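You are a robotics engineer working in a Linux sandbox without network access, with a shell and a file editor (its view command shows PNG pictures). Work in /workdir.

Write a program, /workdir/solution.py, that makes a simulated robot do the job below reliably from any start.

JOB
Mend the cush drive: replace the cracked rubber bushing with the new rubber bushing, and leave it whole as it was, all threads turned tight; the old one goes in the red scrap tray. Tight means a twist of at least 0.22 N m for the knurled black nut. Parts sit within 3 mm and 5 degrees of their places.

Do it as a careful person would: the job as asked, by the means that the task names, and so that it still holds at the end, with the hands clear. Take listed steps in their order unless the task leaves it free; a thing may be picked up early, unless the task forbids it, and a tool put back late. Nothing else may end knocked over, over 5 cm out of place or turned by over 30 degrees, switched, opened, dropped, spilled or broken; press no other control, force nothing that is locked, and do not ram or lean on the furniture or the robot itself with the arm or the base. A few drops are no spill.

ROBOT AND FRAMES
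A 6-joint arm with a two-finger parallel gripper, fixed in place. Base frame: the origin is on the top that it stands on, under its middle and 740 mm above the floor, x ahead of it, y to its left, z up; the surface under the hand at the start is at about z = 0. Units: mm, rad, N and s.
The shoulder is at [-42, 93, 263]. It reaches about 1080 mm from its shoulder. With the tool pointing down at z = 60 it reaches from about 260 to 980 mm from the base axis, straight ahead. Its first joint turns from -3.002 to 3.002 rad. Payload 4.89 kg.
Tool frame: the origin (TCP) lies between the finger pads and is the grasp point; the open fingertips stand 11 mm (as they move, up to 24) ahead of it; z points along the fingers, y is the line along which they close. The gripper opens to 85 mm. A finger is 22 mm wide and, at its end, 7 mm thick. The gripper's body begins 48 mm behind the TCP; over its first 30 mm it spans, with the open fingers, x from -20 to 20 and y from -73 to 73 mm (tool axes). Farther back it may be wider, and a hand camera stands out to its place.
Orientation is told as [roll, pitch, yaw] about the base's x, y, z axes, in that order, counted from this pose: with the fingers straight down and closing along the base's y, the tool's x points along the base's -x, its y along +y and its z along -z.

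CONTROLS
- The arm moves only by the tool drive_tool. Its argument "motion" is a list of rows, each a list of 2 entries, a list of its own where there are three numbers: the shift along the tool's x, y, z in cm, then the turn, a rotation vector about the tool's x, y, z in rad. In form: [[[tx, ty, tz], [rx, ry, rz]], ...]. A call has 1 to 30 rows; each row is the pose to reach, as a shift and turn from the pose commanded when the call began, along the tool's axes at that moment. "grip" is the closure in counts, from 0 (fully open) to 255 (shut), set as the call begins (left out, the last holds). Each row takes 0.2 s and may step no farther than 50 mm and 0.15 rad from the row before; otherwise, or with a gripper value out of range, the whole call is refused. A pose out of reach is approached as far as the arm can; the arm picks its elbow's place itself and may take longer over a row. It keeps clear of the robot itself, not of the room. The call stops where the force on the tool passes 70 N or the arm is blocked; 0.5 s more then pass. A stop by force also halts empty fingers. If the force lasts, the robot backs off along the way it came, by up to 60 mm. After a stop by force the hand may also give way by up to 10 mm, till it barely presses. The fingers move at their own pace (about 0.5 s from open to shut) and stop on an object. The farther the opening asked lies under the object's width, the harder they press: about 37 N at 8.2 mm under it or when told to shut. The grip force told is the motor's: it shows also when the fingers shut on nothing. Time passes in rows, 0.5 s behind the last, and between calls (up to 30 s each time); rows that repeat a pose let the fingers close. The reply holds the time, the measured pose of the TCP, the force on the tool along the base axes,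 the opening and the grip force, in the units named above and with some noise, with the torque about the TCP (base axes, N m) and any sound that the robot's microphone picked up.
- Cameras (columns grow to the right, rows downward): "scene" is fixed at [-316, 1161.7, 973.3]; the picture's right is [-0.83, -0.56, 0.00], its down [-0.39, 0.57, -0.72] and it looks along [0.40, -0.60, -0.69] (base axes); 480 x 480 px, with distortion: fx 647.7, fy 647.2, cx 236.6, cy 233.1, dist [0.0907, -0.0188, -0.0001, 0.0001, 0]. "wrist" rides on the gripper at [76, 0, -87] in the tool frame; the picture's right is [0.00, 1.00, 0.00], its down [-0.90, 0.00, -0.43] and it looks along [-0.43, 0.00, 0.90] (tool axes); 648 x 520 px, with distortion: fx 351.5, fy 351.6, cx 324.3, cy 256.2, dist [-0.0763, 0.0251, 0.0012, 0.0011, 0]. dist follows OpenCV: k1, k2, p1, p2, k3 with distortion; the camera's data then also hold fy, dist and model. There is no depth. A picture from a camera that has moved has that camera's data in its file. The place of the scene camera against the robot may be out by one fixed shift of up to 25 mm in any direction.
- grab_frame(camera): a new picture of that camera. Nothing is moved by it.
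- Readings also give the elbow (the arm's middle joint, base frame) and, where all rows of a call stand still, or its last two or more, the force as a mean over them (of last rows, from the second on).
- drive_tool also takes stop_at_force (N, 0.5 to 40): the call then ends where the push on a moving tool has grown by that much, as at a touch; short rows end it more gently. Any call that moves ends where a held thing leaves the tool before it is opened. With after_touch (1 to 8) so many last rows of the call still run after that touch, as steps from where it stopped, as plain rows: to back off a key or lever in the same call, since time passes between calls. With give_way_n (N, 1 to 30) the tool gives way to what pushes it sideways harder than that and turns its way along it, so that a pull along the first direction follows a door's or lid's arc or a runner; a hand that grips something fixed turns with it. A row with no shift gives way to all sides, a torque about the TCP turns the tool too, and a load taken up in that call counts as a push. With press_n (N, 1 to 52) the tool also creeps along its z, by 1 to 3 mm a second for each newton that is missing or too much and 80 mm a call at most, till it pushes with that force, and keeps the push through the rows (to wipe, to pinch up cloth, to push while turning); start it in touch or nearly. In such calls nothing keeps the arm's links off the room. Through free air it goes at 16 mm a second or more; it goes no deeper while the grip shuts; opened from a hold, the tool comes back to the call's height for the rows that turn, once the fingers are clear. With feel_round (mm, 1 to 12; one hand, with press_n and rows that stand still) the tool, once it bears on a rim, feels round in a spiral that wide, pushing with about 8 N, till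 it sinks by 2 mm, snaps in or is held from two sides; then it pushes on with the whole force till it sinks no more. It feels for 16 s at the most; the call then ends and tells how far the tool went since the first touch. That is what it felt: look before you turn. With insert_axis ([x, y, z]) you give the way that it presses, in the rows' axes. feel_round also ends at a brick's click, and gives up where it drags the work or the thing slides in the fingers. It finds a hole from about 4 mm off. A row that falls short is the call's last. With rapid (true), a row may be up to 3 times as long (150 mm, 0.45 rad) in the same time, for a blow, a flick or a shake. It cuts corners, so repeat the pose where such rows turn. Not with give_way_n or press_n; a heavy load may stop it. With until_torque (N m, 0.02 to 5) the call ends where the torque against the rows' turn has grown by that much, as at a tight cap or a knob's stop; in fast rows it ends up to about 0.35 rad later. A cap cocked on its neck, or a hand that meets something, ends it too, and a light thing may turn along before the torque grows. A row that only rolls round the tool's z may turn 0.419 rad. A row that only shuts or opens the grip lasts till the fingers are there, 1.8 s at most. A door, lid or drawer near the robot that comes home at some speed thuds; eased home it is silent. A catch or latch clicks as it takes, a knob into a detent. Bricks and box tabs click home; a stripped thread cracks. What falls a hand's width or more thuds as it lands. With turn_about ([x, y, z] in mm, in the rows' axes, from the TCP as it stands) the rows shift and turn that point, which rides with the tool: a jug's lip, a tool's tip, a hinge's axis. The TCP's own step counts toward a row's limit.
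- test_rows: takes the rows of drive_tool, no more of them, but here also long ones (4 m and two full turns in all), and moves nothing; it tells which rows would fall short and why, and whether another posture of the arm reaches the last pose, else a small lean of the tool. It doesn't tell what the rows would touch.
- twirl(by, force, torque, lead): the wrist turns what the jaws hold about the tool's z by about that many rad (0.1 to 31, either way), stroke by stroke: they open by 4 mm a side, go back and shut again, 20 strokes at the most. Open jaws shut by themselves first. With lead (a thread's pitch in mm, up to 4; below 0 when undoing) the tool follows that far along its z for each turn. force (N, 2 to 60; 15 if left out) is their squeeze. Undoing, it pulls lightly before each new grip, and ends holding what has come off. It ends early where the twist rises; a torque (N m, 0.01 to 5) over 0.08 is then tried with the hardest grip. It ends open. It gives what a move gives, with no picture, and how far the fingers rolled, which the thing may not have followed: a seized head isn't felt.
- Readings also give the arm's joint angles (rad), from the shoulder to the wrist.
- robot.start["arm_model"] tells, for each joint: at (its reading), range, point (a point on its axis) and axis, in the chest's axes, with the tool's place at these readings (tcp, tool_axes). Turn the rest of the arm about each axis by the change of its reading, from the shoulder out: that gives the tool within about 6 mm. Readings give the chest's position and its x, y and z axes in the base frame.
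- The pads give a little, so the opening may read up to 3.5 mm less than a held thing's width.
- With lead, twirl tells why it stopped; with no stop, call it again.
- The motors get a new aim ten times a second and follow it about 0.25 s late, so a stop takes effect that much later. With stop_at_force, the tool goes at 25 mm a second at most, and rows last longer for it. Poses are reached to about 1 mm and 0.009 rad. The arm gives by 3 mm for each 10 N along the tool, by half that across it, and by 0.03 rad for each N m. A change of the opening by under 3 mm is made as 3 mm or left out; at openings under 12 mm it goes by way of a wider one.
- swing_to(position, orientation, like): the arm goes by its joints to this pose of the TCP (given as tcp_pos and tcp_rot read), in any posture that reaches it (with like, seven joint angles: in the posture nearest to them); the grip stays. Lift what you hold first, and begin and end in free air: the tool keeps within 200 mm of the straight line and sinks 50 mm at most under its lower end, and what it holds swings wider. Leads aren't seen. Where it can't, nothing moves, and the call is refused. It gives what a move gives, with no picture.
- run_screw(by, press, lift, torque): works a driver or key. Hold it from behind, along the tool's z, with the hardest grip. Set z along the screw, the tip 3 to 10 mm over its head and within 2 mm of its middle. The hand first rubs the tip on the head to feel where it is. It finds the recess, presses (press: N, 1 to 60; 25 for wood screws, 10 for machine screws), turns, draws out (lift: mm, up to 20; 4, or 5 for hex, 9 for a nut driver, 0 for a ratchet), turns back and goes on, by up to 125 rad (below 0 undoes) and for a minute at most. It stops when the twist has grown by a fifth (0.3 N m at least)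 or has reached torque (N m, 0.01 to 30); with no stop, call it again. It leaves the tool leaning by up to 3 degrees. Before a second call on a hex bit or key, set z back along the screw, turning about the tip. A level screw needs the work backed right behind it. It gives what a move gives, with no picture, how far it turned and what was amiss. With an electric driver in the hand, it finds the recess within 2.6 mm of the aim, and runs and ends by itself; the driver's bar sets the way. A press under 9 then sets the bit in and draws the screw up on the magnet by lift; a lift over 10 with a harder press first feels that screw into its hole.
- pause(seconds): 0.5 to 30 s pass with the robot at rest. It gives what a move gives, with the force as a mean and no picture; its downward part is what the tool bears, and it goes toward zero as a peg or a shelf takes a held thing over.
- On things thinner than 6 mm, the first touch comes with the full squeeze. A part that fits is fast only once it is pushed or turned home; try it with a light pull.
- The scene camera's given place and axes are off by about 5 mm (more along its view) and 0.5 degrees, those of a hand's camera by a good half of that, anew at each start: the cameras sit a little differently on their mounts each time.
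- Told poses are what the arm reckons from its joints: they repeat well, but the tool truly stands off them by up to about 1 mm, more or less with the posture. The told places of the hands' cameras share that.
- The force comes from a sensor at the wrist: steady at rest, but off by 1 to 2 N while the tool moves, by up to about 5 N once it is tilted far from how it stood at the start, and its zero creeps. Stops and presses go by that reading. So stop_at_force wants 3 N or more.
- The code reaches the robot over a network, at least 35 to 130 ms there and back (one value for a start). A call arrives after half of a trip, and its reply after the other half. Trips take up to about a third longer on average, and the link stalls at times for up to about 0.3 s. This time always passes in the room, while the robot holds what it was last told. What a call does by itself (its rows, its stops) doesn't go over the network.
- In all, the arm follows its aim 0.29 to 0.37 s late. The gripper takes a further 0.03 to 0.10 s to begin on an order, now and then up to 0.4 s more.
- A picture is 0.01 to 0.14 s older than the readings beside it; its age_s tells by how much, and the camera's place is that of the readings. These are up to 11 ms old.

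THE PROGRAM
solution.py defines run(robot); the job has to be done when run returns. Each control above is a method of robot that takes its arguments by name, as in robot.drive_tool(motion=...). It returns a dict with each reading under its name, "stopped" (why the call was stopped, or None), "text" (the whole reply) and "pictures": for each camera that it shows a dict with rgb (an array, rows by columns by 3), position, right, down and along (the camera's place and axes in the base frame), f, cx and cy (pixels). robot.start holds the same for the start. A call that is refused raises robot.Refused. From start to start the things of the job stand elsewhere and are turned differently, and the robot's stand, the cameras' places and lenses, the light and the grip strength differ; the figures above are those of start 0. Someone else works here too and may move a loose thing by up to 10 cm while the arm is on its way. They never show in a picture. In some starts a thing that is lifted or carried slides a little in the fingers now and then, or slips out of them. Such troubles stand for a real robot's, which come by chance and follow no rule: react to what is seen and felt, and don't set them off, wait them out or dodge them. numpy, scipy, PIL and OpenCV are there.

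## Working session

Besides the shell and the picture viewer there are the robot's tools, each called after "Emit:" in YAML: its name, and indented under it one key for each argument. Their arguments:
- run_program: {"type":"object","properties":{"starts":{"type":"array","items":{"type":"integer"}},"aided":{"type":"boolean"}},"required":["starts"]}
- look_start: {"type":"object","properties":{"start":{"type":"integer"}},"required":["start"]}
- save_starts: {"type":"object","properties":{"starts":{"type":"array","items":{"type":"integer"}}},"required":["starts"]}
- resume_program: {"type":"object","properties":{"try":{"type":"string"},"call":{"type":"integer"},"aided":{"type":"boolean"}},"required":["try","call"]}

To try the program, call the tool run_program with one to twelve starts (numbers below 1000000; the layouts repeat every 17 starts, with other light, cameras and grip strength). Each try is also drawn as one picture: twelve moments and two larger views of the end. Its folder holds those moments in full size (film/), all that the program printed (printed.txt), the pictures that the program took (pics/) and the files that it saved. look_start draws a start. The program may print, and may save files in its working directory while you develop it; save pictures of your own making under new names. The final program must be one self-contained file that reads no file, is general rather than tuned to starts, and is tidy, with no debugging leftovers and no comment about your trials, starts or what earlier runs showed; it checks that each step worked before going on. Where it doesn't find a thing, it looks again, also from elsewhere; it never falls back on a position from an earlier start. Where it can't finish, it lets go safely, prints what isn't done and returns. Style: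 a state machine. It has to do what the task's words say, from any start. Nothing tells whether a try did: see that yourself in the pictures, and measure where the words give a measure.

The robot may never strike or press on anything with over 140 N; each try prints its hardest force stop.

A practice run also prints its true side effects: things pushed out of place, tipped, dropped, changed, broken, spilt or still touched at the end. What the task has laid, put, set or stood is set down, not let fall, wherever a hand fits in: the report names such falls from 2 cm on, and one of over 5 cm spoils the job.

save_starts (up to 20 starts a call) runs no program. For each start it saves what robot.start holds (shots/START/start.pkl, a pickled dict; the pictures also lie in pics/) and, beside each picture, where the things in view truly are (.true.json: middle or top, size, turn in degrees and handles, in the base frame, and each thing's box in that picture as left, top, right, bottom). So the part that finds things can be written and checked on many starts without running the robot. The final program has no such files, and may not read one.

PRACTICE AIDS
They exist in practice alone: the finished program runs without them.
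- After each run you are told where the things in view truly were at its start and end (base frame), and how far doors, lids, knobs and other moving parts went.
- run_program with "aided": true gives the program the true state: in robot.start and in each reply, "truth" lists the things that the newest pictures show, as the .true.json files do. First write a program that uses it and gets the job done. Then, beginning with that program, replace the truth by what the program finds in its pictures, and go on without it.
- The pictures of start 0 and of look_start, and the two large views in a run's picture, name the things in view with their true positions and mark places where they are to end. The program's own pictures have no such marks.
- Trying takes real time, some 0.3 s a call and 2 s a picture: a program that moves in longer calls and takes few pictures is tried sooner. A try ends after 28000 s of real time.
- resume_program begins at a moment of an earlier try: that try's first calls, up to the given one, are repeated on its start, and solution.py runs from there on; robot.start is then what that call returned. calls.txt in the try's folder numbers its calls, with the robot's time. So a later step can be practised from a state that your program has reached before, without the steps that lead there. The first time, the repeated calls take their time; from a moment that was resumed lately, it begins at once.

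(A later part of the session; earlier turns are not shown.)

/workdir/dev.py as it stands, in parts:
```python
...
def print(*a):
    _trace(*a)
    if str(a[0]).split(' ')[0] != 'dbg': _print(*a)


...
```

```bash
cd /workdir && cat > /tmp/a11.py <<'E'
import json,sys,glob,numpy as np
for d in sys.argv[1:]:
    last=None
    for l in open(f'/workdir/runs/{d}/log.jsonl'):
        r=json.loads(l)
        for t in r['truth']:
            if 'tray' in t['name']:
                c=np.array(t.get('centre',t.get('top')))
                if last is None or np.linalg.norm(c-last)>1.5: print(d,r['n'],r['state'],r['part'],c,t['yaw'])
                last=c
E
python3 /tmp/a11.py 055_start0 055_start14; grep -n "^==\|dbg EXP" runs/055_start0/trace.txt | tail -40
```

```text
055_start0 2 FIND_DRIVE nut [140. 390.   4.] -90.0
055_start0 2 FIND_DRIVE nut [140. 390.  15.] -90.0
055_start0 6 TRUE_CAMERA nut [140. 390.   4.] -90.0
055_start0 6 TRUE_CAMERA nut [140. 390.  15.] -90.0
055_start0 8 TRUE_CAMERA nut [140. 390.   4.] -90.0
055_start0 8 TRUE_CAMERA nut [140. 390.  15.] -90.0
055_start0 10 TRUE_CAMERA nut [140. 390.   4.] -90.0
055_start0 10 TRUE_CAMERA nut [140. 390.  15.] -90.0
055_start0 13 TRUE_CAMERA nut [140. 390.   4.] -90.0
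055_start0 13 TRUE_CAMERA nut [140. 390.  15.] -90.0
055_start0 15 TRUE_CAMERA nut [140. 390.   4.] -90.0
055_start0 15 TRUE_CAMERA nut [140. 390.  15.] -90.0
055_start0 17 TRUE_CAMERA nut [140. 390.   4.] -90.0
055_start0 17 TRUE_CAMERA nut [140. 390.  15.] -90.0
055_start0 56 REVIEW nut [140. 390.   4.] -90.0
055_start0 56 REVIEW nut [140. 390.  15.] -90.0
055_start0 58 REVIEW nut [140. 390.   4.] -90.0
055_start0 58 REVIEW nut [140. 390.  15.] -90.0
055_start0 60 REVIEW nut [140. 390.   4.] -90.0
055_start0 60 REVIEW nut [140. 390.  15.] -90.0
055_start0 63 REVIEW nut [140. 390.   4.] -90.0
055_start0 63 REVIEW nut [140. 390.  15.] -90.0
055_start0 65 REVIEW nut [140. 390.   4.] -90.0
055_start0 65 REVIEW nut [140. 390.  15.] -90.0
055_start0 67 REVIEW nut [140. 390.   4.] -90.0
055_start0 67 REVIEW nut [140. 390.  15.] -90.0
055_start0 69 REVIEW nut [140. 390.   4.] -90.0
055_start0 69 REVIEW nut [140. 390.  15.] -90.0
055_start0 87 REVIEW collar [140. 390.   4.] -90.0
055_start0 87 REVIEW collar [140. 390.  15.] -90.0
055_start0 89 REVIEW collar [140. 390.   4.] -90.0
055_start0 89 REVIEW collar [140. 390.  15.] -90.0
055_start0 91 REVIEW collar [140. 390.   4.] -90.0
055_start0 91 REVIEW collar [140. 390.  15.] -90.0
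055_start0 94 REVIEW collar [140. 390.   4.] -90.0
055_start0 94 REVIEW collar [140. 390.  15.] -90.0
055_start0 96 REVIEW collar [140. 390.   4.] -90.0
055_start0 96 REVIEW collar [140. 390.  15.] -90.0
055_start0 98 REVIEW collar [140. 390.   4.] -90.0
055_start0 98 REVIEW collar [140. 390.  15.] -90.0
055_start0 100 REVIEW collar [140. 390.   4.] -90.0
055_start0 100 REVIEW collar [140. 390.  15.] -90.0
055_start0 118 REVIEW sprocket carrier [140. 390.   4.] -90.0
055_start0 118 REVIEW sprocket carrier [140. 390.  15.] -90.0
055_start0 120 REVIEW sprocket carrier [140. 390.   4.] -90.0
055_start0 120 REVIEW sprocket carrier [140. 390.  15.] -90.0
055_start0 122 REVIEW sprocket carrier [140. 390.   4.] -90.0
055_start0 122 REVIEW sprocket carrier [140. 390.  15.] -90.0
055_start0 125 REVIEW sprocket carrier [140. 390.   4.] -90.0
055_start0 125 REVIEW sprocket carrier [140. 390.  15.] -90.0
055_start0 127 REVIEW sprocket carrier [140. 390.   4.] -90.0
055_start0 127 REVIEW sprocket carrier [140. 390.  15.] -90.0
055_start0 129 REVIEW sprocket carrier [140. 390.   4.] -90.0
055_start0 129 REVIEW sprocket carrier [140. 390.  15.] -90.0
055_start0 131 SEARCH sprocket carrier [140. 390.   4.] -90.0
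055_start0 131 SEARCH sprocket carrier [140. 390.  15.] -90.0
055_start0 133 SEARCH sprocket carrier [140. 390.   4.] -90.0
055_start0 133 SEARCH sprocket carrier [140. 390.  15.] -90.0
055_start0 135 SEARCH sprocket carrier [140. 390.   4.] -90.0
055_start0 135 SEARCH sprocket carrier [140. 390.  15.] -90.0
055_start0 138 SEARCH sprocket carrier [140. 390.   4.] -90.0
055_start0 138 SEARCH sprocket carrier [140. 390.  15.] -90.0
055_start0 140 PICK_UP sprocket carrier [140. 390.   4.] -90.0
055_start0 140 PICK_UP sprocket carrier [140. 390.  15.] -90.0
055_start0 142 PICK_UP sprocket carrier [140. 390.   4.] -90.0
055_start0 142 PICK_UP sprocket carrier [140. 390.  15.] -90.0
055_start0 157 REVIEW sprocket carrier [140. 390.   4.] -90.0
055_start0 157 REVIEW sprocket carrier [140. 390.  15.] -90.0
055_start0 159 REVIEW sprocket carrier [140. 390.   4.] -90.0
055_start0 159 REVIEW sprocket carrier [140. 390.  15.] -90.0
055_start0 161 REVIEW sprocket carrier [140. 390.   4.] -90.0
055_start0 161 REVIEW sprocket carrier [140. 390.  15.] -90.0
055_start0 164 REVIEW sprocket carrier [140. 390.   4.] -90.0
055_start0 164 REVIEW sprocket carrier [140. 390.  15.] -90.0
055_start0 166 REVIEW sprocket carrier [140. 390.   4.] -90.0
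055_start0 166 REVIEW sprocket carrier [140. 390.  15.] -90.0
055_start0 168 REVIEW sprocket carrier [140. 390.   4.] -90.0
055_start0 168 REVIEW sprocket carrier [140. 390.  15.] -90.0
055_start0 170 SEARCH sprocket carrier [140. 390.   4.] -90.0
055_start0 170 SEARCH sprocket carrier [140. 390.  15.] -90.0
055_start0 172 SEARCH sprocket carrier [140. 390.   4.] -90.0
055_start0 172 SEARCH sprocket carrier [140. 390.  15.] -90.0
055_start0 174 SEARCH sprocket carrier [140. 390.   4.] -90.0
055_start0 174 SEARCH sprocket carrier [140. 390.  15.] -90.0
055_start0 179 TAKE_LEANING sprocket carrier [140. 390.   4.] -90.0
055_start0 179 TAKE_LEANING sprocket carrier [140. 390.  15.] -90.0
055_start0 181 TAKE_LEANING sprocket carrier [140. 390.   4.] -90.0
055_start0 181 TAKE_LEANING sprocket carrier [140. 390.  15.] -90.0
055_start0 198 REVIEW sprocket carrier [140. 390.   4.] -90.0
055_start0 198 REVIEW sprocket carrier [140. 390.  15.] -90.0
055_start0 200 REVIEW sprocket carrier [140. 390.   4.] -90.0
055_start0 200 REVIEW sprocket carrier [140. 390.  15.] -90.0
055_start0 202 REVIEW sprocket carrier [140. 390.   4.] -90.0
055_start0 202 REVIEW sprocket carrier [140. 390.  15.] -90.0
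055_start0 205 REVIEW sprocket carrier [140. 390.   4.] -90.0
055_start0 205 REVIEW sprocket carrier [140. 390.  15.] -90.0
055_start0 207 REVIEW sprocket carrier [140. 390.   4.] -90.0
055_start0 207 REVIEW sprocket carrier [140. 390.  15.] -90.0
055_start0 209 REVIEW sprocket carrier [140. 390.   4.] -90.0
055_start0 209 REVIEW sprocket carrier [140. 390.  15.] -90.0
055_start0 211 SEARCH sprocket carrier [140. 390.   4.] -90.0
055_start0 211 SEARCH sprocket carrier [140. 390.  15.] -90.0
055_start0 213 SEARCH sprocket carrier [140. 390.   4.] -90.0
055_start0 213 SEARCH sprocket carrier [140. 390.  15.] -90.0
055_start0 215 SEARCH sprocket carrier [140. 390.   4.] -90.0
055_start0 215 SEARCH sprocket carrier [140. 390.  15.] -90.0
055_start0 217 SEARCH sprocket carrier [140. 390.   4.] -90.0
055_start0 217 SEARCH sprocket carrier [140. 390.  15.] -90.0
055_start0 222 PICK_UP sprocket carrier [140. 390.   4.] -90.0
055_start0 222 PICK_UP sprocket carrier [140. 390.  15.] -90.0
055_start0 224 PICK_UP sprocket carrier [140. 390.   4.] -90.0
055_start0 224 PICK_UP sprocket carrier [140. 390.  15.] -90.0
055_start0 239 REVIEW sprocket carrier [140. 390.   4.] -90.0
055_start0 239 REVIEW sprocket carrier [140. 390.  15.] -90.0
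055_start0 241 REVIEW sprocket carrier [140. 390.   4.] -90.0
055_start0 241 REVIEW sprocket carrier [140. 390.  15.] -90.0
055_start0 243 REVIEW sprocket carrier [140. 390.   4.] -90.0
055_start0 243 REVIEW sprocket carrier [140. 390.  15.] -90.0
055_start0 246 REVIEW sprocket carrier [140. 390.   4.] -90.0
055_start0 246 REVIEW sprocket carrier [140. 390.  15.] -90.0
055_start0 248 REVIEW sprocket carrier [140. 390.   4.] -90.0
055_start0 248 REVIEW sprocket carrier [140. 390.  15.] -90.0
055_start0 250 REVIEW sprocket carrier [140. 390.   4.] -90.0
055_start0 250 REVIEW sprocket carrier [140. 390.  15.] -90.0
055_start0 252 SEARCH sprocket carrier [140. 390.   4.] -90.0
055_start0 252 SEARCH sprocket carrier [140. 390.  15.] -90.0
055_start0 254 SEARCH sprocket carrier [140. 390.   4.] -90.0
055_start0 254 SEARCH sprocket carrier [140. 390.  15.] -90.0
055_start0 256 SEARCH sprocket carrier [140. 390.   4.] -90.0
055_start0 256 SEARCH sprocket carrier [140. 390.  15.] -90.0
055_start0 259 TAKE_BY_THE_PINS sprocket carrier [140. 390.   4.] -90.0
055_start0 259 TAKE_BY_THE_PINS sprocket carrier [140. 390.  15.] -90.0
055_start0 283 REVIEW sprocket carrier [140. 390.   4.] -90.0
055_start0 283 REVIEW sprocket carrier [140. 390.  15.] -90.0
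055_start0 285 REVIEW sprocket carrier [140. 390.   4.] -90.0
055_start0 285 REVIEW sprocket carrier [140. 390.  15.] -90.0
055_start0 287 REVIEW sprocket carrier [140. 390.   4.] -90.0
055_start0 287 REVIEW sprocket carrier [140. 390.  15.] -90.0
055_start0 290 REVIEW sprocket carrier [140. 390.   4.] -90.0
055_start0 290 REVIEW sprocket carrier [140. 390.  15.] -90.0
055_start0 292 REVIEW sprocket carrier [140. 390.   4.] -90.0
055_start0 292 REVIEW sprocket carrier [140. 390.  15.] -90.0
055_start0 294 REVIEW sprocket carrier [140. 390.   4.] -90.0
055_start0 294 REVIEW sprocket carrier [140. 390.  15.] -90.0
055_start0 296 SEARCH sprocket carrier [140. 390.   4.] -90.0
055_start0 296 SEARCH sprocket carrier [140. 390.  15.] -90.0
055_start0 298 SEARCH sprocket carrier [140. 390.   4.] -90.0
055_start0 298 SEARCH sprocket carrier [140. 390.  15.] -90.0
055_start0 300 SEARCH sprocket carrier [140. 390.   4.] -90.0
055_start0 300 SEARCH sprocket carrier [140. 390.  15.] -90.0
055_start0 303 SEARCH sprocket carrier [140. 390.   4.] -90.0
055_start0 303 SEARCH sprocket carrier [140. 390.  15.] -90.0
055_start0 306 PICK_UP sprocket carrier [140. 390.   4.] -90.0
055_start0 306 PICK_UP sprocket carrier [140. 390.  15.] -90.0
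055_start0 308 PICK_UP sprocket carrier [140. 390.   4.] -90.0
055_start0 308 PICK_UP sprocket carrier [140. 390.  15.] -90.0
055_start0 323 REVIEW sprocket carrier [140. 377.   4.] -86.0
055_start0 323 REVIEW sprocket carrier [140. 377.  15.] -86.0
055_start0 325 REVIEW sprocket carrier [140. 377.   4.] -86.0
055_start0 325 REVIEW sprocket carrier [140. 377.  15.] -86.0
055_start0 327 REVIEW sprocket carrier [140. 377.   4.] -86.0
055_start0 327 REVIEW sprocket carrier [140. 377.  15.] -86.0
055_start0 330 REVIEW sprocket carrier [140. 377.   4.] -86.0
055_start0 330 REVIEW sprocket carrier [140. 377.  15.] -86.0
055_start0 332 REVIEW sprocket carrier [140. 377.   4.] -86.0
055_start0 332 REVIEW sprocket carrier [140. 377.  15.] -86.0
055_start0 334 REVIEW sprocket carrier [140. 377.   4.] -86.0
055_start0 334 REVIEW sprocket carrier [140. 377.  15.] -86.0
055_start0 336 SEARCH sprocket carrier [140. 377.   4.] -86.0
055_start0 336 SEARCH sprocket carrier [140. 377.  15.] -86.0
055_start0 338 SEARCH sprocket carrier [140. 377.   4.] -86.0
055_start0 338 SEARCH sprocket carrier [140. 377.  15.] -86.0
055_start0 340 SEARCH sprocket carrier [140. 377.   4.] -86.0
055_start0 340 SEARCH sprocket carrier [140. 377.  15.] -86.0
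055_start0 344 TAKE_LEANING sprocket carrier [140. 377.   4.] -86.0
055_start0 344 TAKE_LEANING sprocket carrier [140. 377.  15.] -86.0
055_start0 346 TAKE_LEANING sprocket carrier [140. 377.   4.] -86.0
055_start0 346 TAKE_LEANING sprocket carrier [140. 377.  15.] -86.0
055_start0 363 REVIEW sprocket carrier [140. 377.   4.] -86.0
055_start0 363 REVIEW sprocket carrier [140. 377.  15.] -86.0
055_start0 365 REVIEW sprocket carrier [140. 377.   4.] -86.0
055_start0 365 REVIEW sprocket carrier [140. 377.  15.] -86.0
055_start0 367 REVIEW sprocket carrier [140. 377.   4.] -86.0
055_start0 367 REVIEW sprocket carrier [140. 377.  15.] -86.0
055_start0 370 REVIEW sprocket carrier [140. 377.   4.] -86.0
055_start0 370 REVIEW sprocket carrier [140. 377.  15.] -86.0
055_start0 372 REVIEW sprocket carrier [140. 377.   4.] -86.0
055_start0 372 REVIEW sprocket carrier [140. 377.  15.] -86.0
055_start0 374 REVIEW sprocket carrier [140. 377.   4.] -86.0
055_start0 374 REVIEW sprocket carrier [140. 377.  15.] -86.0
055_start0 376 SEARCH sprocket carrier [140. 377.   4.] -86.0
055_start0 376 SEARCH sprocket carrier [140. 377.  15.] -86.0
055_start0 378 SEARCH sprocket carrier [140. 377.   4.] -86.0
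055_start0 378 SEARCH sprocket carrier [140. 377.  15.] -86.0
055_start0 380 SEARCH sprocket carrier [140. 377.   4.] -86.0
055_start0 380 SEARCH sprocket carrier [140. 377.  15.] -86.0
055_start0 382 SEARCH sprocket carrier [140. 377.   4.] -86.0
055_start0 382 SEARCH sprocket carrier [140. 377.  15.] -86.0
055_start0 385 PICK_UP sprocket carrier [140. 377.   4.] -86.0
055_start0 385 PICK_UP sprocket carrier [140. 377.  15.] -86.0
055_start0 387 PICK_UP sprocket carrier [140. 377.   4.] -86.0
055_start0 387 PICK_UP sprocket carrier [140. 377.  15.] -86.0
055_start0 402 REVIEW sprocket carrier [140. 377.   4.] -86.0
055_start0 402 REVIEW sprocket carrier [140. 377.  15.] -86.0
055_start0 404 REVIEW sprocket carrier [140. 377.   4.] -86.0
055_start0 404 REVIEW sprocket carrier [140. 377.  15.] -86.0
055_start0 406 REVIEW sprocket carrier [140. 377.   4.] -86.0
055_start0 406 REVIEW sprocket carrier [140. 377.  15.] -86.0
055_start0 409 REVIEW sprocket carrier [140. 377.   4.] -86.0
055_start0 409 REVIEW sprocket carrier [140. 377.  15.] -86.0
055_start0 411 REVIEW sprocket carrier [140. 377.   4.] -86.0
055_start0 411 REVIEW sprocket carrier [140. 377.  15.] -86.0
055_start0 413 REVIEW sprocket carrier [140. 377.   4.] -86.0
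055_start0 413 REVIEW sprocket carrier [140. 377.  15.] -86.0
055_start0 415 SEARCH sprocket carrier [140. 377.   4.] -86.0
055_start0 421 SEARCH sprocket carrier [140. 377.  15.] -86.0
055_start0 426 PICK_UP sprocket carrier [140. 377.   4.] -86.0
055_start0 426 PICK_UP sprocket carrier [140. 377.  15.] -86.0
055_start0 428 PICK_UP sprocket carrier [140. 377.   4.] -86.0
055_start0 428 PICK_UP sprocket carrier [140. 377.  15.] -86.0
055_start0 443 REVIEW sprocket carrier [140. 377.   4.] -86.0
055_start0 443 REVIEW sprocket carrier [140. 377.  15.] -86.0
055_start0 445 REVIEW sprocket carrier [140. 377.   4.] -86.0
055_start0 445 REVIEW sprocket carrier [140. 377.  15.] -86.0
055_start0 447 REVIEW sprocket carrier [140. 377.   4.] -86.0
055_start0 447 REVIEW sprocket carrier [140. 377.  15.] -86.0
055_start0 450 REVIEW sprocket carrier [140. 377.   4.] -86.0
055_start0 450 REVIEW sprocket carrier [140. 377.  15.] -86.0
055_start0 452 REVIEW sprocket carrier [140. 377.   4.] -86.0
055_start0 452 REVIEW sprocket carrier [140. 377.  15.] -86.0
055_start0 454 REVIEW sprocket carrier [140. 377.   4.] -86.0
055_start0 454 REVIEW sprocket carrier [140. 377.  15.] -86.0
055_start0 456 SEARCH sprocket carrier [140. 377.   4.] -86.0
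055_start0 463 TAKE_BY_THE_PINS sprocket carrier [140. 377.  15.] -86.0
055_start0 488 REVIEW sprocket carrier [140. 377.   4.] -86.0
055_start0 488 REVIEW sprocket carrier [140. 377.  15.] -86.0
055_start0 490 REVIEW sprocket carrier [140. 377.   4.] -86.0
055_start0 490 REVIEW sprocket carrier [140. 377.  15.] -86.0
055_start0 492 REVIEW sprocket carrier [140. 377.   4.] -86.0
055_start0 492 REVIEW sprocket carrier [140. 377.  15.] -86.0
055_start0 495 REVIEW sprocket carrier [140. 377.   4.] -86.0
055_start0 495 REVIEW sprocket carrier [140. 377.  15.] -86.0
055_start0 497 REVIEW sprocket carrier [140. 377.   4.] -86.0
055_start0 497 REVIEW sprocket carrier [140. 377.  15.] -86.0
055_start0 499 REVIEW sprocket carrier [140. 377.   4.] -86.0
055_start0 499 REVIEW sprocket carrier [140. 377.  15.] -86.0
055_start0 501 SEARCH sprocket carrier [140. 377.   4.] -86.0
055_start0 501 SEARCH sprocket carrier [140. 377.  15.] -86.0
055_start0 503 SEARCH sprocket carrier [140. 377.   4.] -86.0
< truncated lines 250-329 >
...] -135.0
055_start14 134 SEARCH sprocket carrier [198. 354.  15.] -135.0
055_start14 136 SEARCH sprocket carrier [198. 354.   4.] -135.0
055_start14 136 SEARCH sprocket carrier [198. 354.  15.] -135.0
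055_start14 138 PICK_UP sprocket carrier [198. 354.   4.] -135.0
055_start14 138 PICK_UP sprocket carrier [198. 354.  15.] -135.0
055_start14 140 PICK_UP sprocket carrier [198. 354.   4.] -135.0
055_start14 140 PICK_UP sprocket carrier [198. 354.  15.] -135.0
055_start14 155 REVIEW sprocket carrier [198. 354.   4.] -135.0
055_start14 155 REVIEW sprocket carrier [198. 354.  15.] -135.0
055_start14 157 REVIEW sprocket carrier [198. 354.   4.] -135.0
055_start14 157 REVIEW sprocket carrier [198. 354.  15.] -135.0
055_start14 159 REVIEW sprocket carrier [198. 354.   4.] -135.0
055_start14 159 REVIEW sprocket carrier [198. 354.  15.] -135.0
055_start14 162 REVIEW sprocket carrier [198. 354.   4.] -135.0
055_start14 162 REVIEW sprocket carrier [198. 354.  15.] -135.0
055_start14 164 REVIEW sprocket carrier [198. 354.   4.] -135.0
055_start14 164 REVIEW sprocket carrier [198. 354.  15.] -135.0
055_start14 166 REVIEW sprocket carrier [198. 354.   4.] -135.0
055_start14 166 REVIEW sprocket carrier [198. 354.  15.] -135.0
055_start14 168 SEARCH sprocket carrier [198. 354.   4.] -135.0
055_start14 168 SEARCH sprocket carrier [198. 354.  15.] -135.0
055_start14 170 SEARCH sprocket carrier [198. 354.   4.] -135.0
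055_start14 170 SEARCH sprocket carrier [198. 354.  15.] -135.0
055_start14 172 SEARCH sprocket carrier [198. 354.   4.] -135.0
055_start14 172 SEARCH sprocket carrier [198. 354.  15.] -135.0
055_start14 175 TAKE_BY_THE_PINS sprocket carrier [198. 354.   4.] -135.0
055_start14 175 TAKE_BY_THE_PINS sprocket carrier [198. 354.  15.] -135.0
055_start14 199 REVIEW sprocket carrier [198. 354.   4.] -135.0
055_start14 199 REVIEW sprocket carrier [198. 354.  15.] -135.0
055_start14 201 REVIEW sprocket carrier [198. 354.   4.] -135.0
055_start14 201 REVIEW sprocket carrier [198. 354.  15.] -135.0
055_start14 203 REVIEW sprocket carrier [198. 354.   4.] -135.0
055_start14 203 REVIEW sprocket carrier [198. 354.  15.] -135.0
055_start14 206 REVIEW sprocket carrier [198. 354.   4.] -135.0
055_start14 206 REVIEW sprocket carrier [198. 354.  15.] -135.0
055_start14 208 REVIEW sprocket carrier [198. 354.   4.] -135.0
055_start14 208 REVIEW sprocket carrier [198. 354.  15.] -135.0
055_start14 210 REVIEW sprocket carrier [198. 354.   4.] -135.0
055_start14 210 REVIEW sprocket carrier [198. 354.  15.] -135.0
055_start14 212 SEARCH sprocket carrier [198. 354.   4.] -135.0
055_start14 212 SEARCH sprocket carrier [198. 354.  15.] -135.0
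055_start14 214 SEARCH sprocket carrier [198. 354.   4.] -135.0
055_start14 214 SEARCH sprocket carrier [198. 354.  15.] -135.0
055_start14 216 SEARCH sprocket carrier [198. 354.   4.] -135.0
055_start14 216 SEARCH sprocket carrier [198. 354.  15.] -135.0
055_start14 219 SEARCH sprocket carrier [198. 354.   4.] -135.0
055_start14 219 SEARCH sprocket carrier [198. 354.  15.] -135.0
055_start14 221 PICK_UP sprocket carrier [198. 354.   4.] -135.0
055_start14 221 PICK_UP sprocket carrier [198. 354.  15.] -135.0
055_start14 223 PICK_UP sprocket carrier [198. 354.   4.] -135.0
055_start14 223 PICK_UP sprocket carrier [198. 354.  15.] -135.0
055_start14 238 REVIEW sprocket carrier [198. 354.   4.] -135.0
055_start14 238 REVIEW sprocket carrier [198. 354.  15.] -135.0
055_start14 240 REVIEW sprocket carrier [198. 354.   4.] -135.0
055_start14 240 REVIEW sprocket carrier [198. 354.  15.] -135.0
055_start14 242 REVIEW sprocket carrier [198. 354.   4.] -135.0
055_start14 242 REVIEW sprocket carrier [198. 354.  15.] -135.0
055_start14 245 REVIEW sprocket carrier [198. 354.   4.] -135.0
055_start14 245 REVIEW sprocket carrier [198. 354.  15.] -135.0
055_start14 247 REVIEW sprocket carrier [198. 354.   4.] -135.0
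055_start14 247 REVIEW sprocket carrier [198. 354.  15.] -135.0
055_start14 249 REVIEW sprocket carrier [198. 354.   4.] -135.0
055_start14 249 REVIEW sprocket carrier [198. 354.  15.] -135.0
055_start14 251 SEARCH sprocket carrier [198. 354.   4.] -135.0
055_start14 258 TAKE_BY_THE_PINS sprocket carrier [198. 354.  15.] -135.0
055_start14 282 REVIEW sprocket carrier [198. 354.   4.] -135.0
055_start14 282 REVIEW sprocket carrier [198. 354.  15.] -135.0
055_start14 284 REVIEW sprocket carrier [198. 354.   4.] -135.0
055_start14 284 REVIEW sprocket carrier [198. 354.  15.] -135.0
055_start14 286 REVIEW sprocket carrier [198. 354.   4.] -135.0
055_start14 286 REVIEW sprocket carrier [198. 354.  15.] -135.0
055_start14 289 REVIEW sprocket carrier [198. 354.   4.] -135.0
055_start14 289 REVIEW sprocket carrier [198. 354.  15.] -135.0
055_start14 291 REVIEW sprocket carrier [198. 354.   4.] -135.0
055_start14 291 REVIEW sprocket carrier [198. 354.  15.] -135.0
055_start14 293 REVIEW sprocket carrier [198. 354.   4.] -135.0
055_start14 293 REVIEW sprocket carrier [198. 354.  15.] -135.0
055_start14 295 SEARCH sprocket carrier [198. 354.   4.] -135.0
055_start14 295 SEARCH sprocket carrier [198. 354.  15.] -135.0
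055_start14 297 SEARCH sprocket carrier [198. 354.   4.] -135.0
055_start14 297 SEARCH sprocket carrier [198. 354.  15.] -135.0
055_start14 299 SEARCH sprocket carrier [198. 354.   4.] -135.0
055_start14 299 SEARCH sprocket carrier [198. 354.  15.] -135.0
055_start14 302 SEARCH sprocket carrier [198. 354.   4.] -135.0
055_start14 302 SEARCH sprocket carrier [198. 354.  15.] -135.0
055_start14 304 PICK_UP sprocket carrier [198. 354.   4.] -135.0
055_start14 304 PICK_UP sprocket carrier [198. 354.  15.] -135.0
055_start14 306 PICK_UP sprocket carrier [198. 354.   4.] -135.0
055_start14 306 PICK_UP sprocket carrier [198. 354.  15.] -135.0
055_start14 321 REVIEW sprocket carrier [170. 333.   4.] -113.0
055_start14 321 REVIEW sprocket carrier [170. 333.  15.] -113.0
055_start14 323 REVIEW sprocket carrier [170. 333.   4.] -113.0
055_start14 323 REVIEW sprocket carrier [170. 333.  15.] -113.0
055_start14 325 REVIEW sprocket carrier [170. 333.   4.] -113.0
055_start14 325 REVIEW sprocket carrier [170. 333.  15.] -113.0
055_start14 328 REVIEW sprocket carrier [170. 333.   4.] -113.0
055_start14 328 REVIEW sprocket carrier [170. 333.  15.] -113.0
055_start14 330 REVIEW sprocket carrier [170. 333.   4.] -113.0
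055_start14 330 REVIEW sprocket carrier [170. 333.  15.] -113.0
055_start14 332 REVIEW sprocket carrier [170. 333.   4.] -113.0
055_start14 332 REVIEW sprocket carrier [170. 333.  15.] -113.0
055_start14 334 SEARCH sprocket carrier [170. 333.   4.] -113.0
055_start14 334 SEARCH sprocket carrier [170. 333.  15.] -113.0
055_start14 336 SEARCH sprocket carrier [170. 333.   4.] -113.0
055_start14 336 SEARCH sprocket carrier [170. 333.  15.] -113.0
055_start14 338 SEARCH sprocket carrier [170. 333.   4.] -113.0
055_start14 338 SEARCH sprocket carrier [170. 333.  15.] -113.0
055_start14 343 TAKE_LEANING sprocket carrier [170. 333.   4.] -113.0
055_start14 343 TAKE_LEANING sprocket carrier [170. 333.  15.] -113.0
055_start14 345 TAKE_LEANING sprocket carrier [170. 333.   4.] -113.0
055_start14 345 TAKE_LEANING sprocket carrier [170. 333.  15.] -113.0
055_start14 362 REVIEW sprocket carrier [170. 333.   4.] -113.0
055_start14 362 REVIEW sprocket carrier [170. 333.  15.] -113.0
055_start14 364 REVIEW sprocket carrier [170. 333.   4.] -113.0
055_start14 364 REVIEW sprocket carrier [170. 333.  15.] -113.0
055_start14 366 REVIEW sprocket carrier [170. 333.   4.] -113.0
055_start14 366 REVIEW sprocket carrier [170. 333.  15.] -113.0
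055_start14 369 REVIEW sprocket carrier [170. 333.   4.] -113.0
055_start14 369 REVIEW sprocket carrier [170. 333.  15.] -113.0
055_start14 371 REVIEW sprocket carrier [170. 333.   4.] -113.0
055_start14 371 REVIEW sprocket carrier [170. 333.  15.] -113.0
055_start14 373 REVIEW sprocket carrier [170. 333.   4.] -113.0
055_start14 373 REVIEW sprocket carrier [170. 333.  15.] -113.0
055_start14 375 SEARCH sprocket carrier [170. 333.   4.] -113.0
055_start14 382 SEARCH sprocket carrier [170. 333.  15.] -113.0
055_start14 384 PICK_UP sprocket carrier [170. 333.   4.] -113.0
055_start14 384 PICK_UP sprocket carrier [170. 333.  15.] -113.0
055_start14 386 PICK_UP sprocket carrier [170. 333.   4.] -113.0
055_start14 386 PICK_UP sprocket carrier [170. 333.  15.] -113.0
055_start14 401 REVIEW sprocket carrier [170. 333.   4.] -113.0
055_start14 401 REVIEW sprocket carrier [170. 333.  15.] -113.0
055_start14 403 REVIEW sprocket carrier [170. 333.   4.] -113.0
055_start14 403 REVIEW sprocket carrier [170. 333.  15.] -113.0
055_start14 405 REVIEW sprocket carrier [170. 333.   4.] -113.0
055_start14 405 REVIEW sprocket carrier [170. 333.  15.] -113.0
055_start14 408 REVIEW sprocket carrier [170. 333.   4.] -113.0
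055_start14 408 REVIEW sprocket carrier [170. 333.  15.] -113.0
055_start14 410 REVIEW sprocket carrier [170. 333.   4.] -113.0
055_start14 410 REVIEW sprocket carrier [170. 333.  15.] -113.0
055_start14 412 REVIEW sprocket carrier [170. 333.   4.] -113.0
055_start14 412 REVIEW sprocket carrier [170. 333.  15.] -113.0
055_start14 414 SEARCH sprocket carrier [170. 333.   4.] -113.0
055_start14 414 SEARCH sprocket carrier [170. 333.  15.] -113.0
055_start14 416 SEARCH sprocket carrier [170. 333.   4.] -113.0
055_start14 416 SEARCH sprocket carrier [170. 333.  15.] -113.0
055_start14 418 SEARCH sprocket carrier [170. 333.   4.] -113.0
055_start14 418 SEARCH sprocket carrier [170. 333.  15.] -113.0
055_start14 421 SEARCH sprocket carrier [170. 333.   4.] -113.0
055_start14 436 SEARCH sprocket carrier [170. 333.  15.] -113.0
055_start14 438 SEARCH sprocket carrier [170. 333.   4.] -113.0
055_start14 438 SEARCH sprocket carrier [170. 333.  15.] -113.0
055_start14 441 SEARCH sprocket carrier [170. 333.   4.] -113.0
055_start14 441 SEARCH sprocket carrier [170. 333.  15.] -113.0
055_start14 443 SEARCH sprocket carrier [170. 333.   4.] -113.0
055_start14 443 SEARCH sprocket carrier [170. 333.  15.] -113.0
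055_start14 446 SEARCH sprocket carrier [170. 333.   4.] -113.0
055_start14 446 SEARCH sprocket carrier [170. 333.  15.] -113.0
055_start14 448 SEARCH sprocket carrier [170. 333.   4.] -113.0
055_start14 448 SEARCH sprocket carrier [170. 333.  15.] -113.0
055_start14 455 REVIEW sprocket carrier [170. 333.   4.] -113.0
055_start14 455 REVIEW sprocket carrier [170. 333.  15.] -113.0
055_start14 457 REVIEW sprocket carrier [170. 333.   4.] -113.0
055_start14 457 REVIEW sprocket carrier [170. 333.  15.] -113.0
055_start14 459 REVIEW sprocket carrier [170. 333.   4.] -113.0
055_start14 459 REVIEW sprocket carrier [170. 333.  15.] -113.0
055_start14 462 REVIEW sprocket carrier [170. 333.   4.] -113.0
055_start14 462 REVIEW sprocket carrier [170. 333.  15.] -113.0
055_start14 464 REVIEW sprocket carrier [170. 333.   4.] -113.0
055_start14 464 REVIEW sprocket carrier [170. 333.  15.] -113.0
055_start14 466 REVIEW sprocket carrier [170. 333.   4.] -113.0
055_start14 466 REVIEW sprocket carrier [170. 333.  15.] -113.0
055_start14 468 SEARCH sprocket carrier [170. 333.   4.] -113.0
055_start14 468 SEARCH sprocket carrier [170. 333.  15.] -113.0
055_start14 470 SEARCH sprocket carrier [170. 333.   4.] -113.0
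055_start14 470 SEARCH sprocket carrier [170. 333.  15.] -113.0
055_start14 472 SEARCH sprocket carrier [170. 333.   4.] -113.0
055_start14 472 SEARCH sprocket carrier [170. 333.  15.] -113.0
055_start14 475 SEARCH sprocket carrier [170. 333.   4.] -113.0
055_start14 490 SEARCH sprocket carrier [170. 333.  15.] -113.0
055_start14 492 SEARCH sprocket carrier [170. 333.   4.] -113.0
055_start14 492 SEARCH sprocket carrier [170. 333.  15.] -113.0
055_start14 495 SEARCH sprocket carrier [170. 333.   4.] -113.0
055_start14 495 SEARCH sprocket carrier [170. 333.  15.] -113.0
055_start14 497 SEARCH sprocket carrier [170. 333.   4.] -113.0
055_start14 497 SEARCH sprocket carrier [170. 333.  15.] -113.0
055_start14 500 SEARCH sprocket carrier [170. 333.   4.] -113.0
055_start14 500 SEARCH sprocket carrier [170. 333.  15.] -113.0
055_start14 502 SEARCH sprocket carrier [170. 333.   4.] -113.0
055_start14 502 SEARCH sprocket carrier [170. 333.  15.] -113.0
055_start14 509 REVIEW sprocket carrier [170. 333.   4.] -113.0
055_start14 509 REVIEW sprocket carrier [170. 333.  15.] -113.0
055_start14 511 REVIEW sprocket carrier [170. 333.   4.] -113.0
055_start14 511 REVIEW sprocket carrier [170. 333.  15.] -113.0
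055_start14 513 REVIEW sprocket carrier [170. 333.   4.] -113.0
055_start14 513 REVIEW sprocket carrier [170. 333.  15.] -113.0
055_start14 516 REVIEW sprocket carrier [170. 333.   4.] -113.0
055_start14 516 REVIEW sprocket carrier [170. 333.  15.] -113.0
055_start14 518 REVIEW sprocket carrier [170. 333.   4.] -113.0
055_start14 518 REVIEW sprocket carrier [170. 333.  15.] -113.0
055_start14 520 REVIEW sprocket carrier [170. 333.   4.] -113.0
055_start14 520 REVIEW sprocket carrier [170. 333.  15.] -113.0
242:== TAKE_LEANING sprocket carrier (after call 174)
259:== PARK sprocket carrier (after call 187)
265:== REVIEW sprocket carrier (after call 192)
285:== SEARCH sprocket carrier (after call 209)
297:== PICK_UP sprocket carrier (after call 217)
309:== FIT sprocket carrier (after call 226)
319:== REVIEW sprocket carrier (after call 235)
336:dbg EXP sprocket carrier side -180 r 80 (227, 21.0, 180)
338:== SEARCH sprocket carrier (after call 250)
348:== TAKE_BY_THE_PINS sprocket carrier (after call 256)
363:== ROLL_OVER sprocket carrier (after call 267)
375:== REVIEW sprocket carrier (after call 278)
394:== SEARCH sprocket carrier (after call 294)
406:== PICK_UP sprocket carrier (after call 303)
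416:== FIT sprocket carrier (after call 310)
426:== REVIEW sprocket carrier (after call 319)
443:dbg EXP sprocket carrier side -127 r 82 (88, 42.0, 46)
445:== SEARCH sprocket carrier (after call 334)
454:== TAKE_LEANING sprocket carrier (after call 340)
470:== PARK sprocket carrier (after call 352)
476:== REVIEW sprocket carrier (after call 357)
496:== SEARCH sprocket carrier (after call 374)
508:== PICK_UP sprocket carrier (after call 382)
518:== FIT sprocket carrier (after call 389)
528:== REVIEW sprocket carrier (after call 398)
545:dbg EXP sprocket carrier side 180 r 84 (209, 21.0, 0)
547:== SEARCH sprocket carrier (after call 413)
558:== PICK_UP sprocket carrier (after call 421)
570:== FIT sprocket carrier (after call 430)
580:== REVIEW sprocket carrier (after call 439)
597:dbg EXP sprocket carrier side 170 r 79 (278, 21.0, 180)
599:== SEARCH sprocket carrier (after call 454)
609:== TAKE_BY_THE_PINS sprocket carrier (after call 460)
624:== ROLL_OVER sprocket carrier (after call 471)
637:== REVIEW sprocket carrier (after call 483)
656:== SEARCH sprocket carrier (after call 499)
667:== PICK_UP sprocket carrier (after call 507)
677:== FIT sprocket carrier (after call 514)
687:== REVIEW sprocket carrier (after call 523)
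704:dbg EXP sprocket carrier side -180 r 81 (206, 21.0, 180)
```

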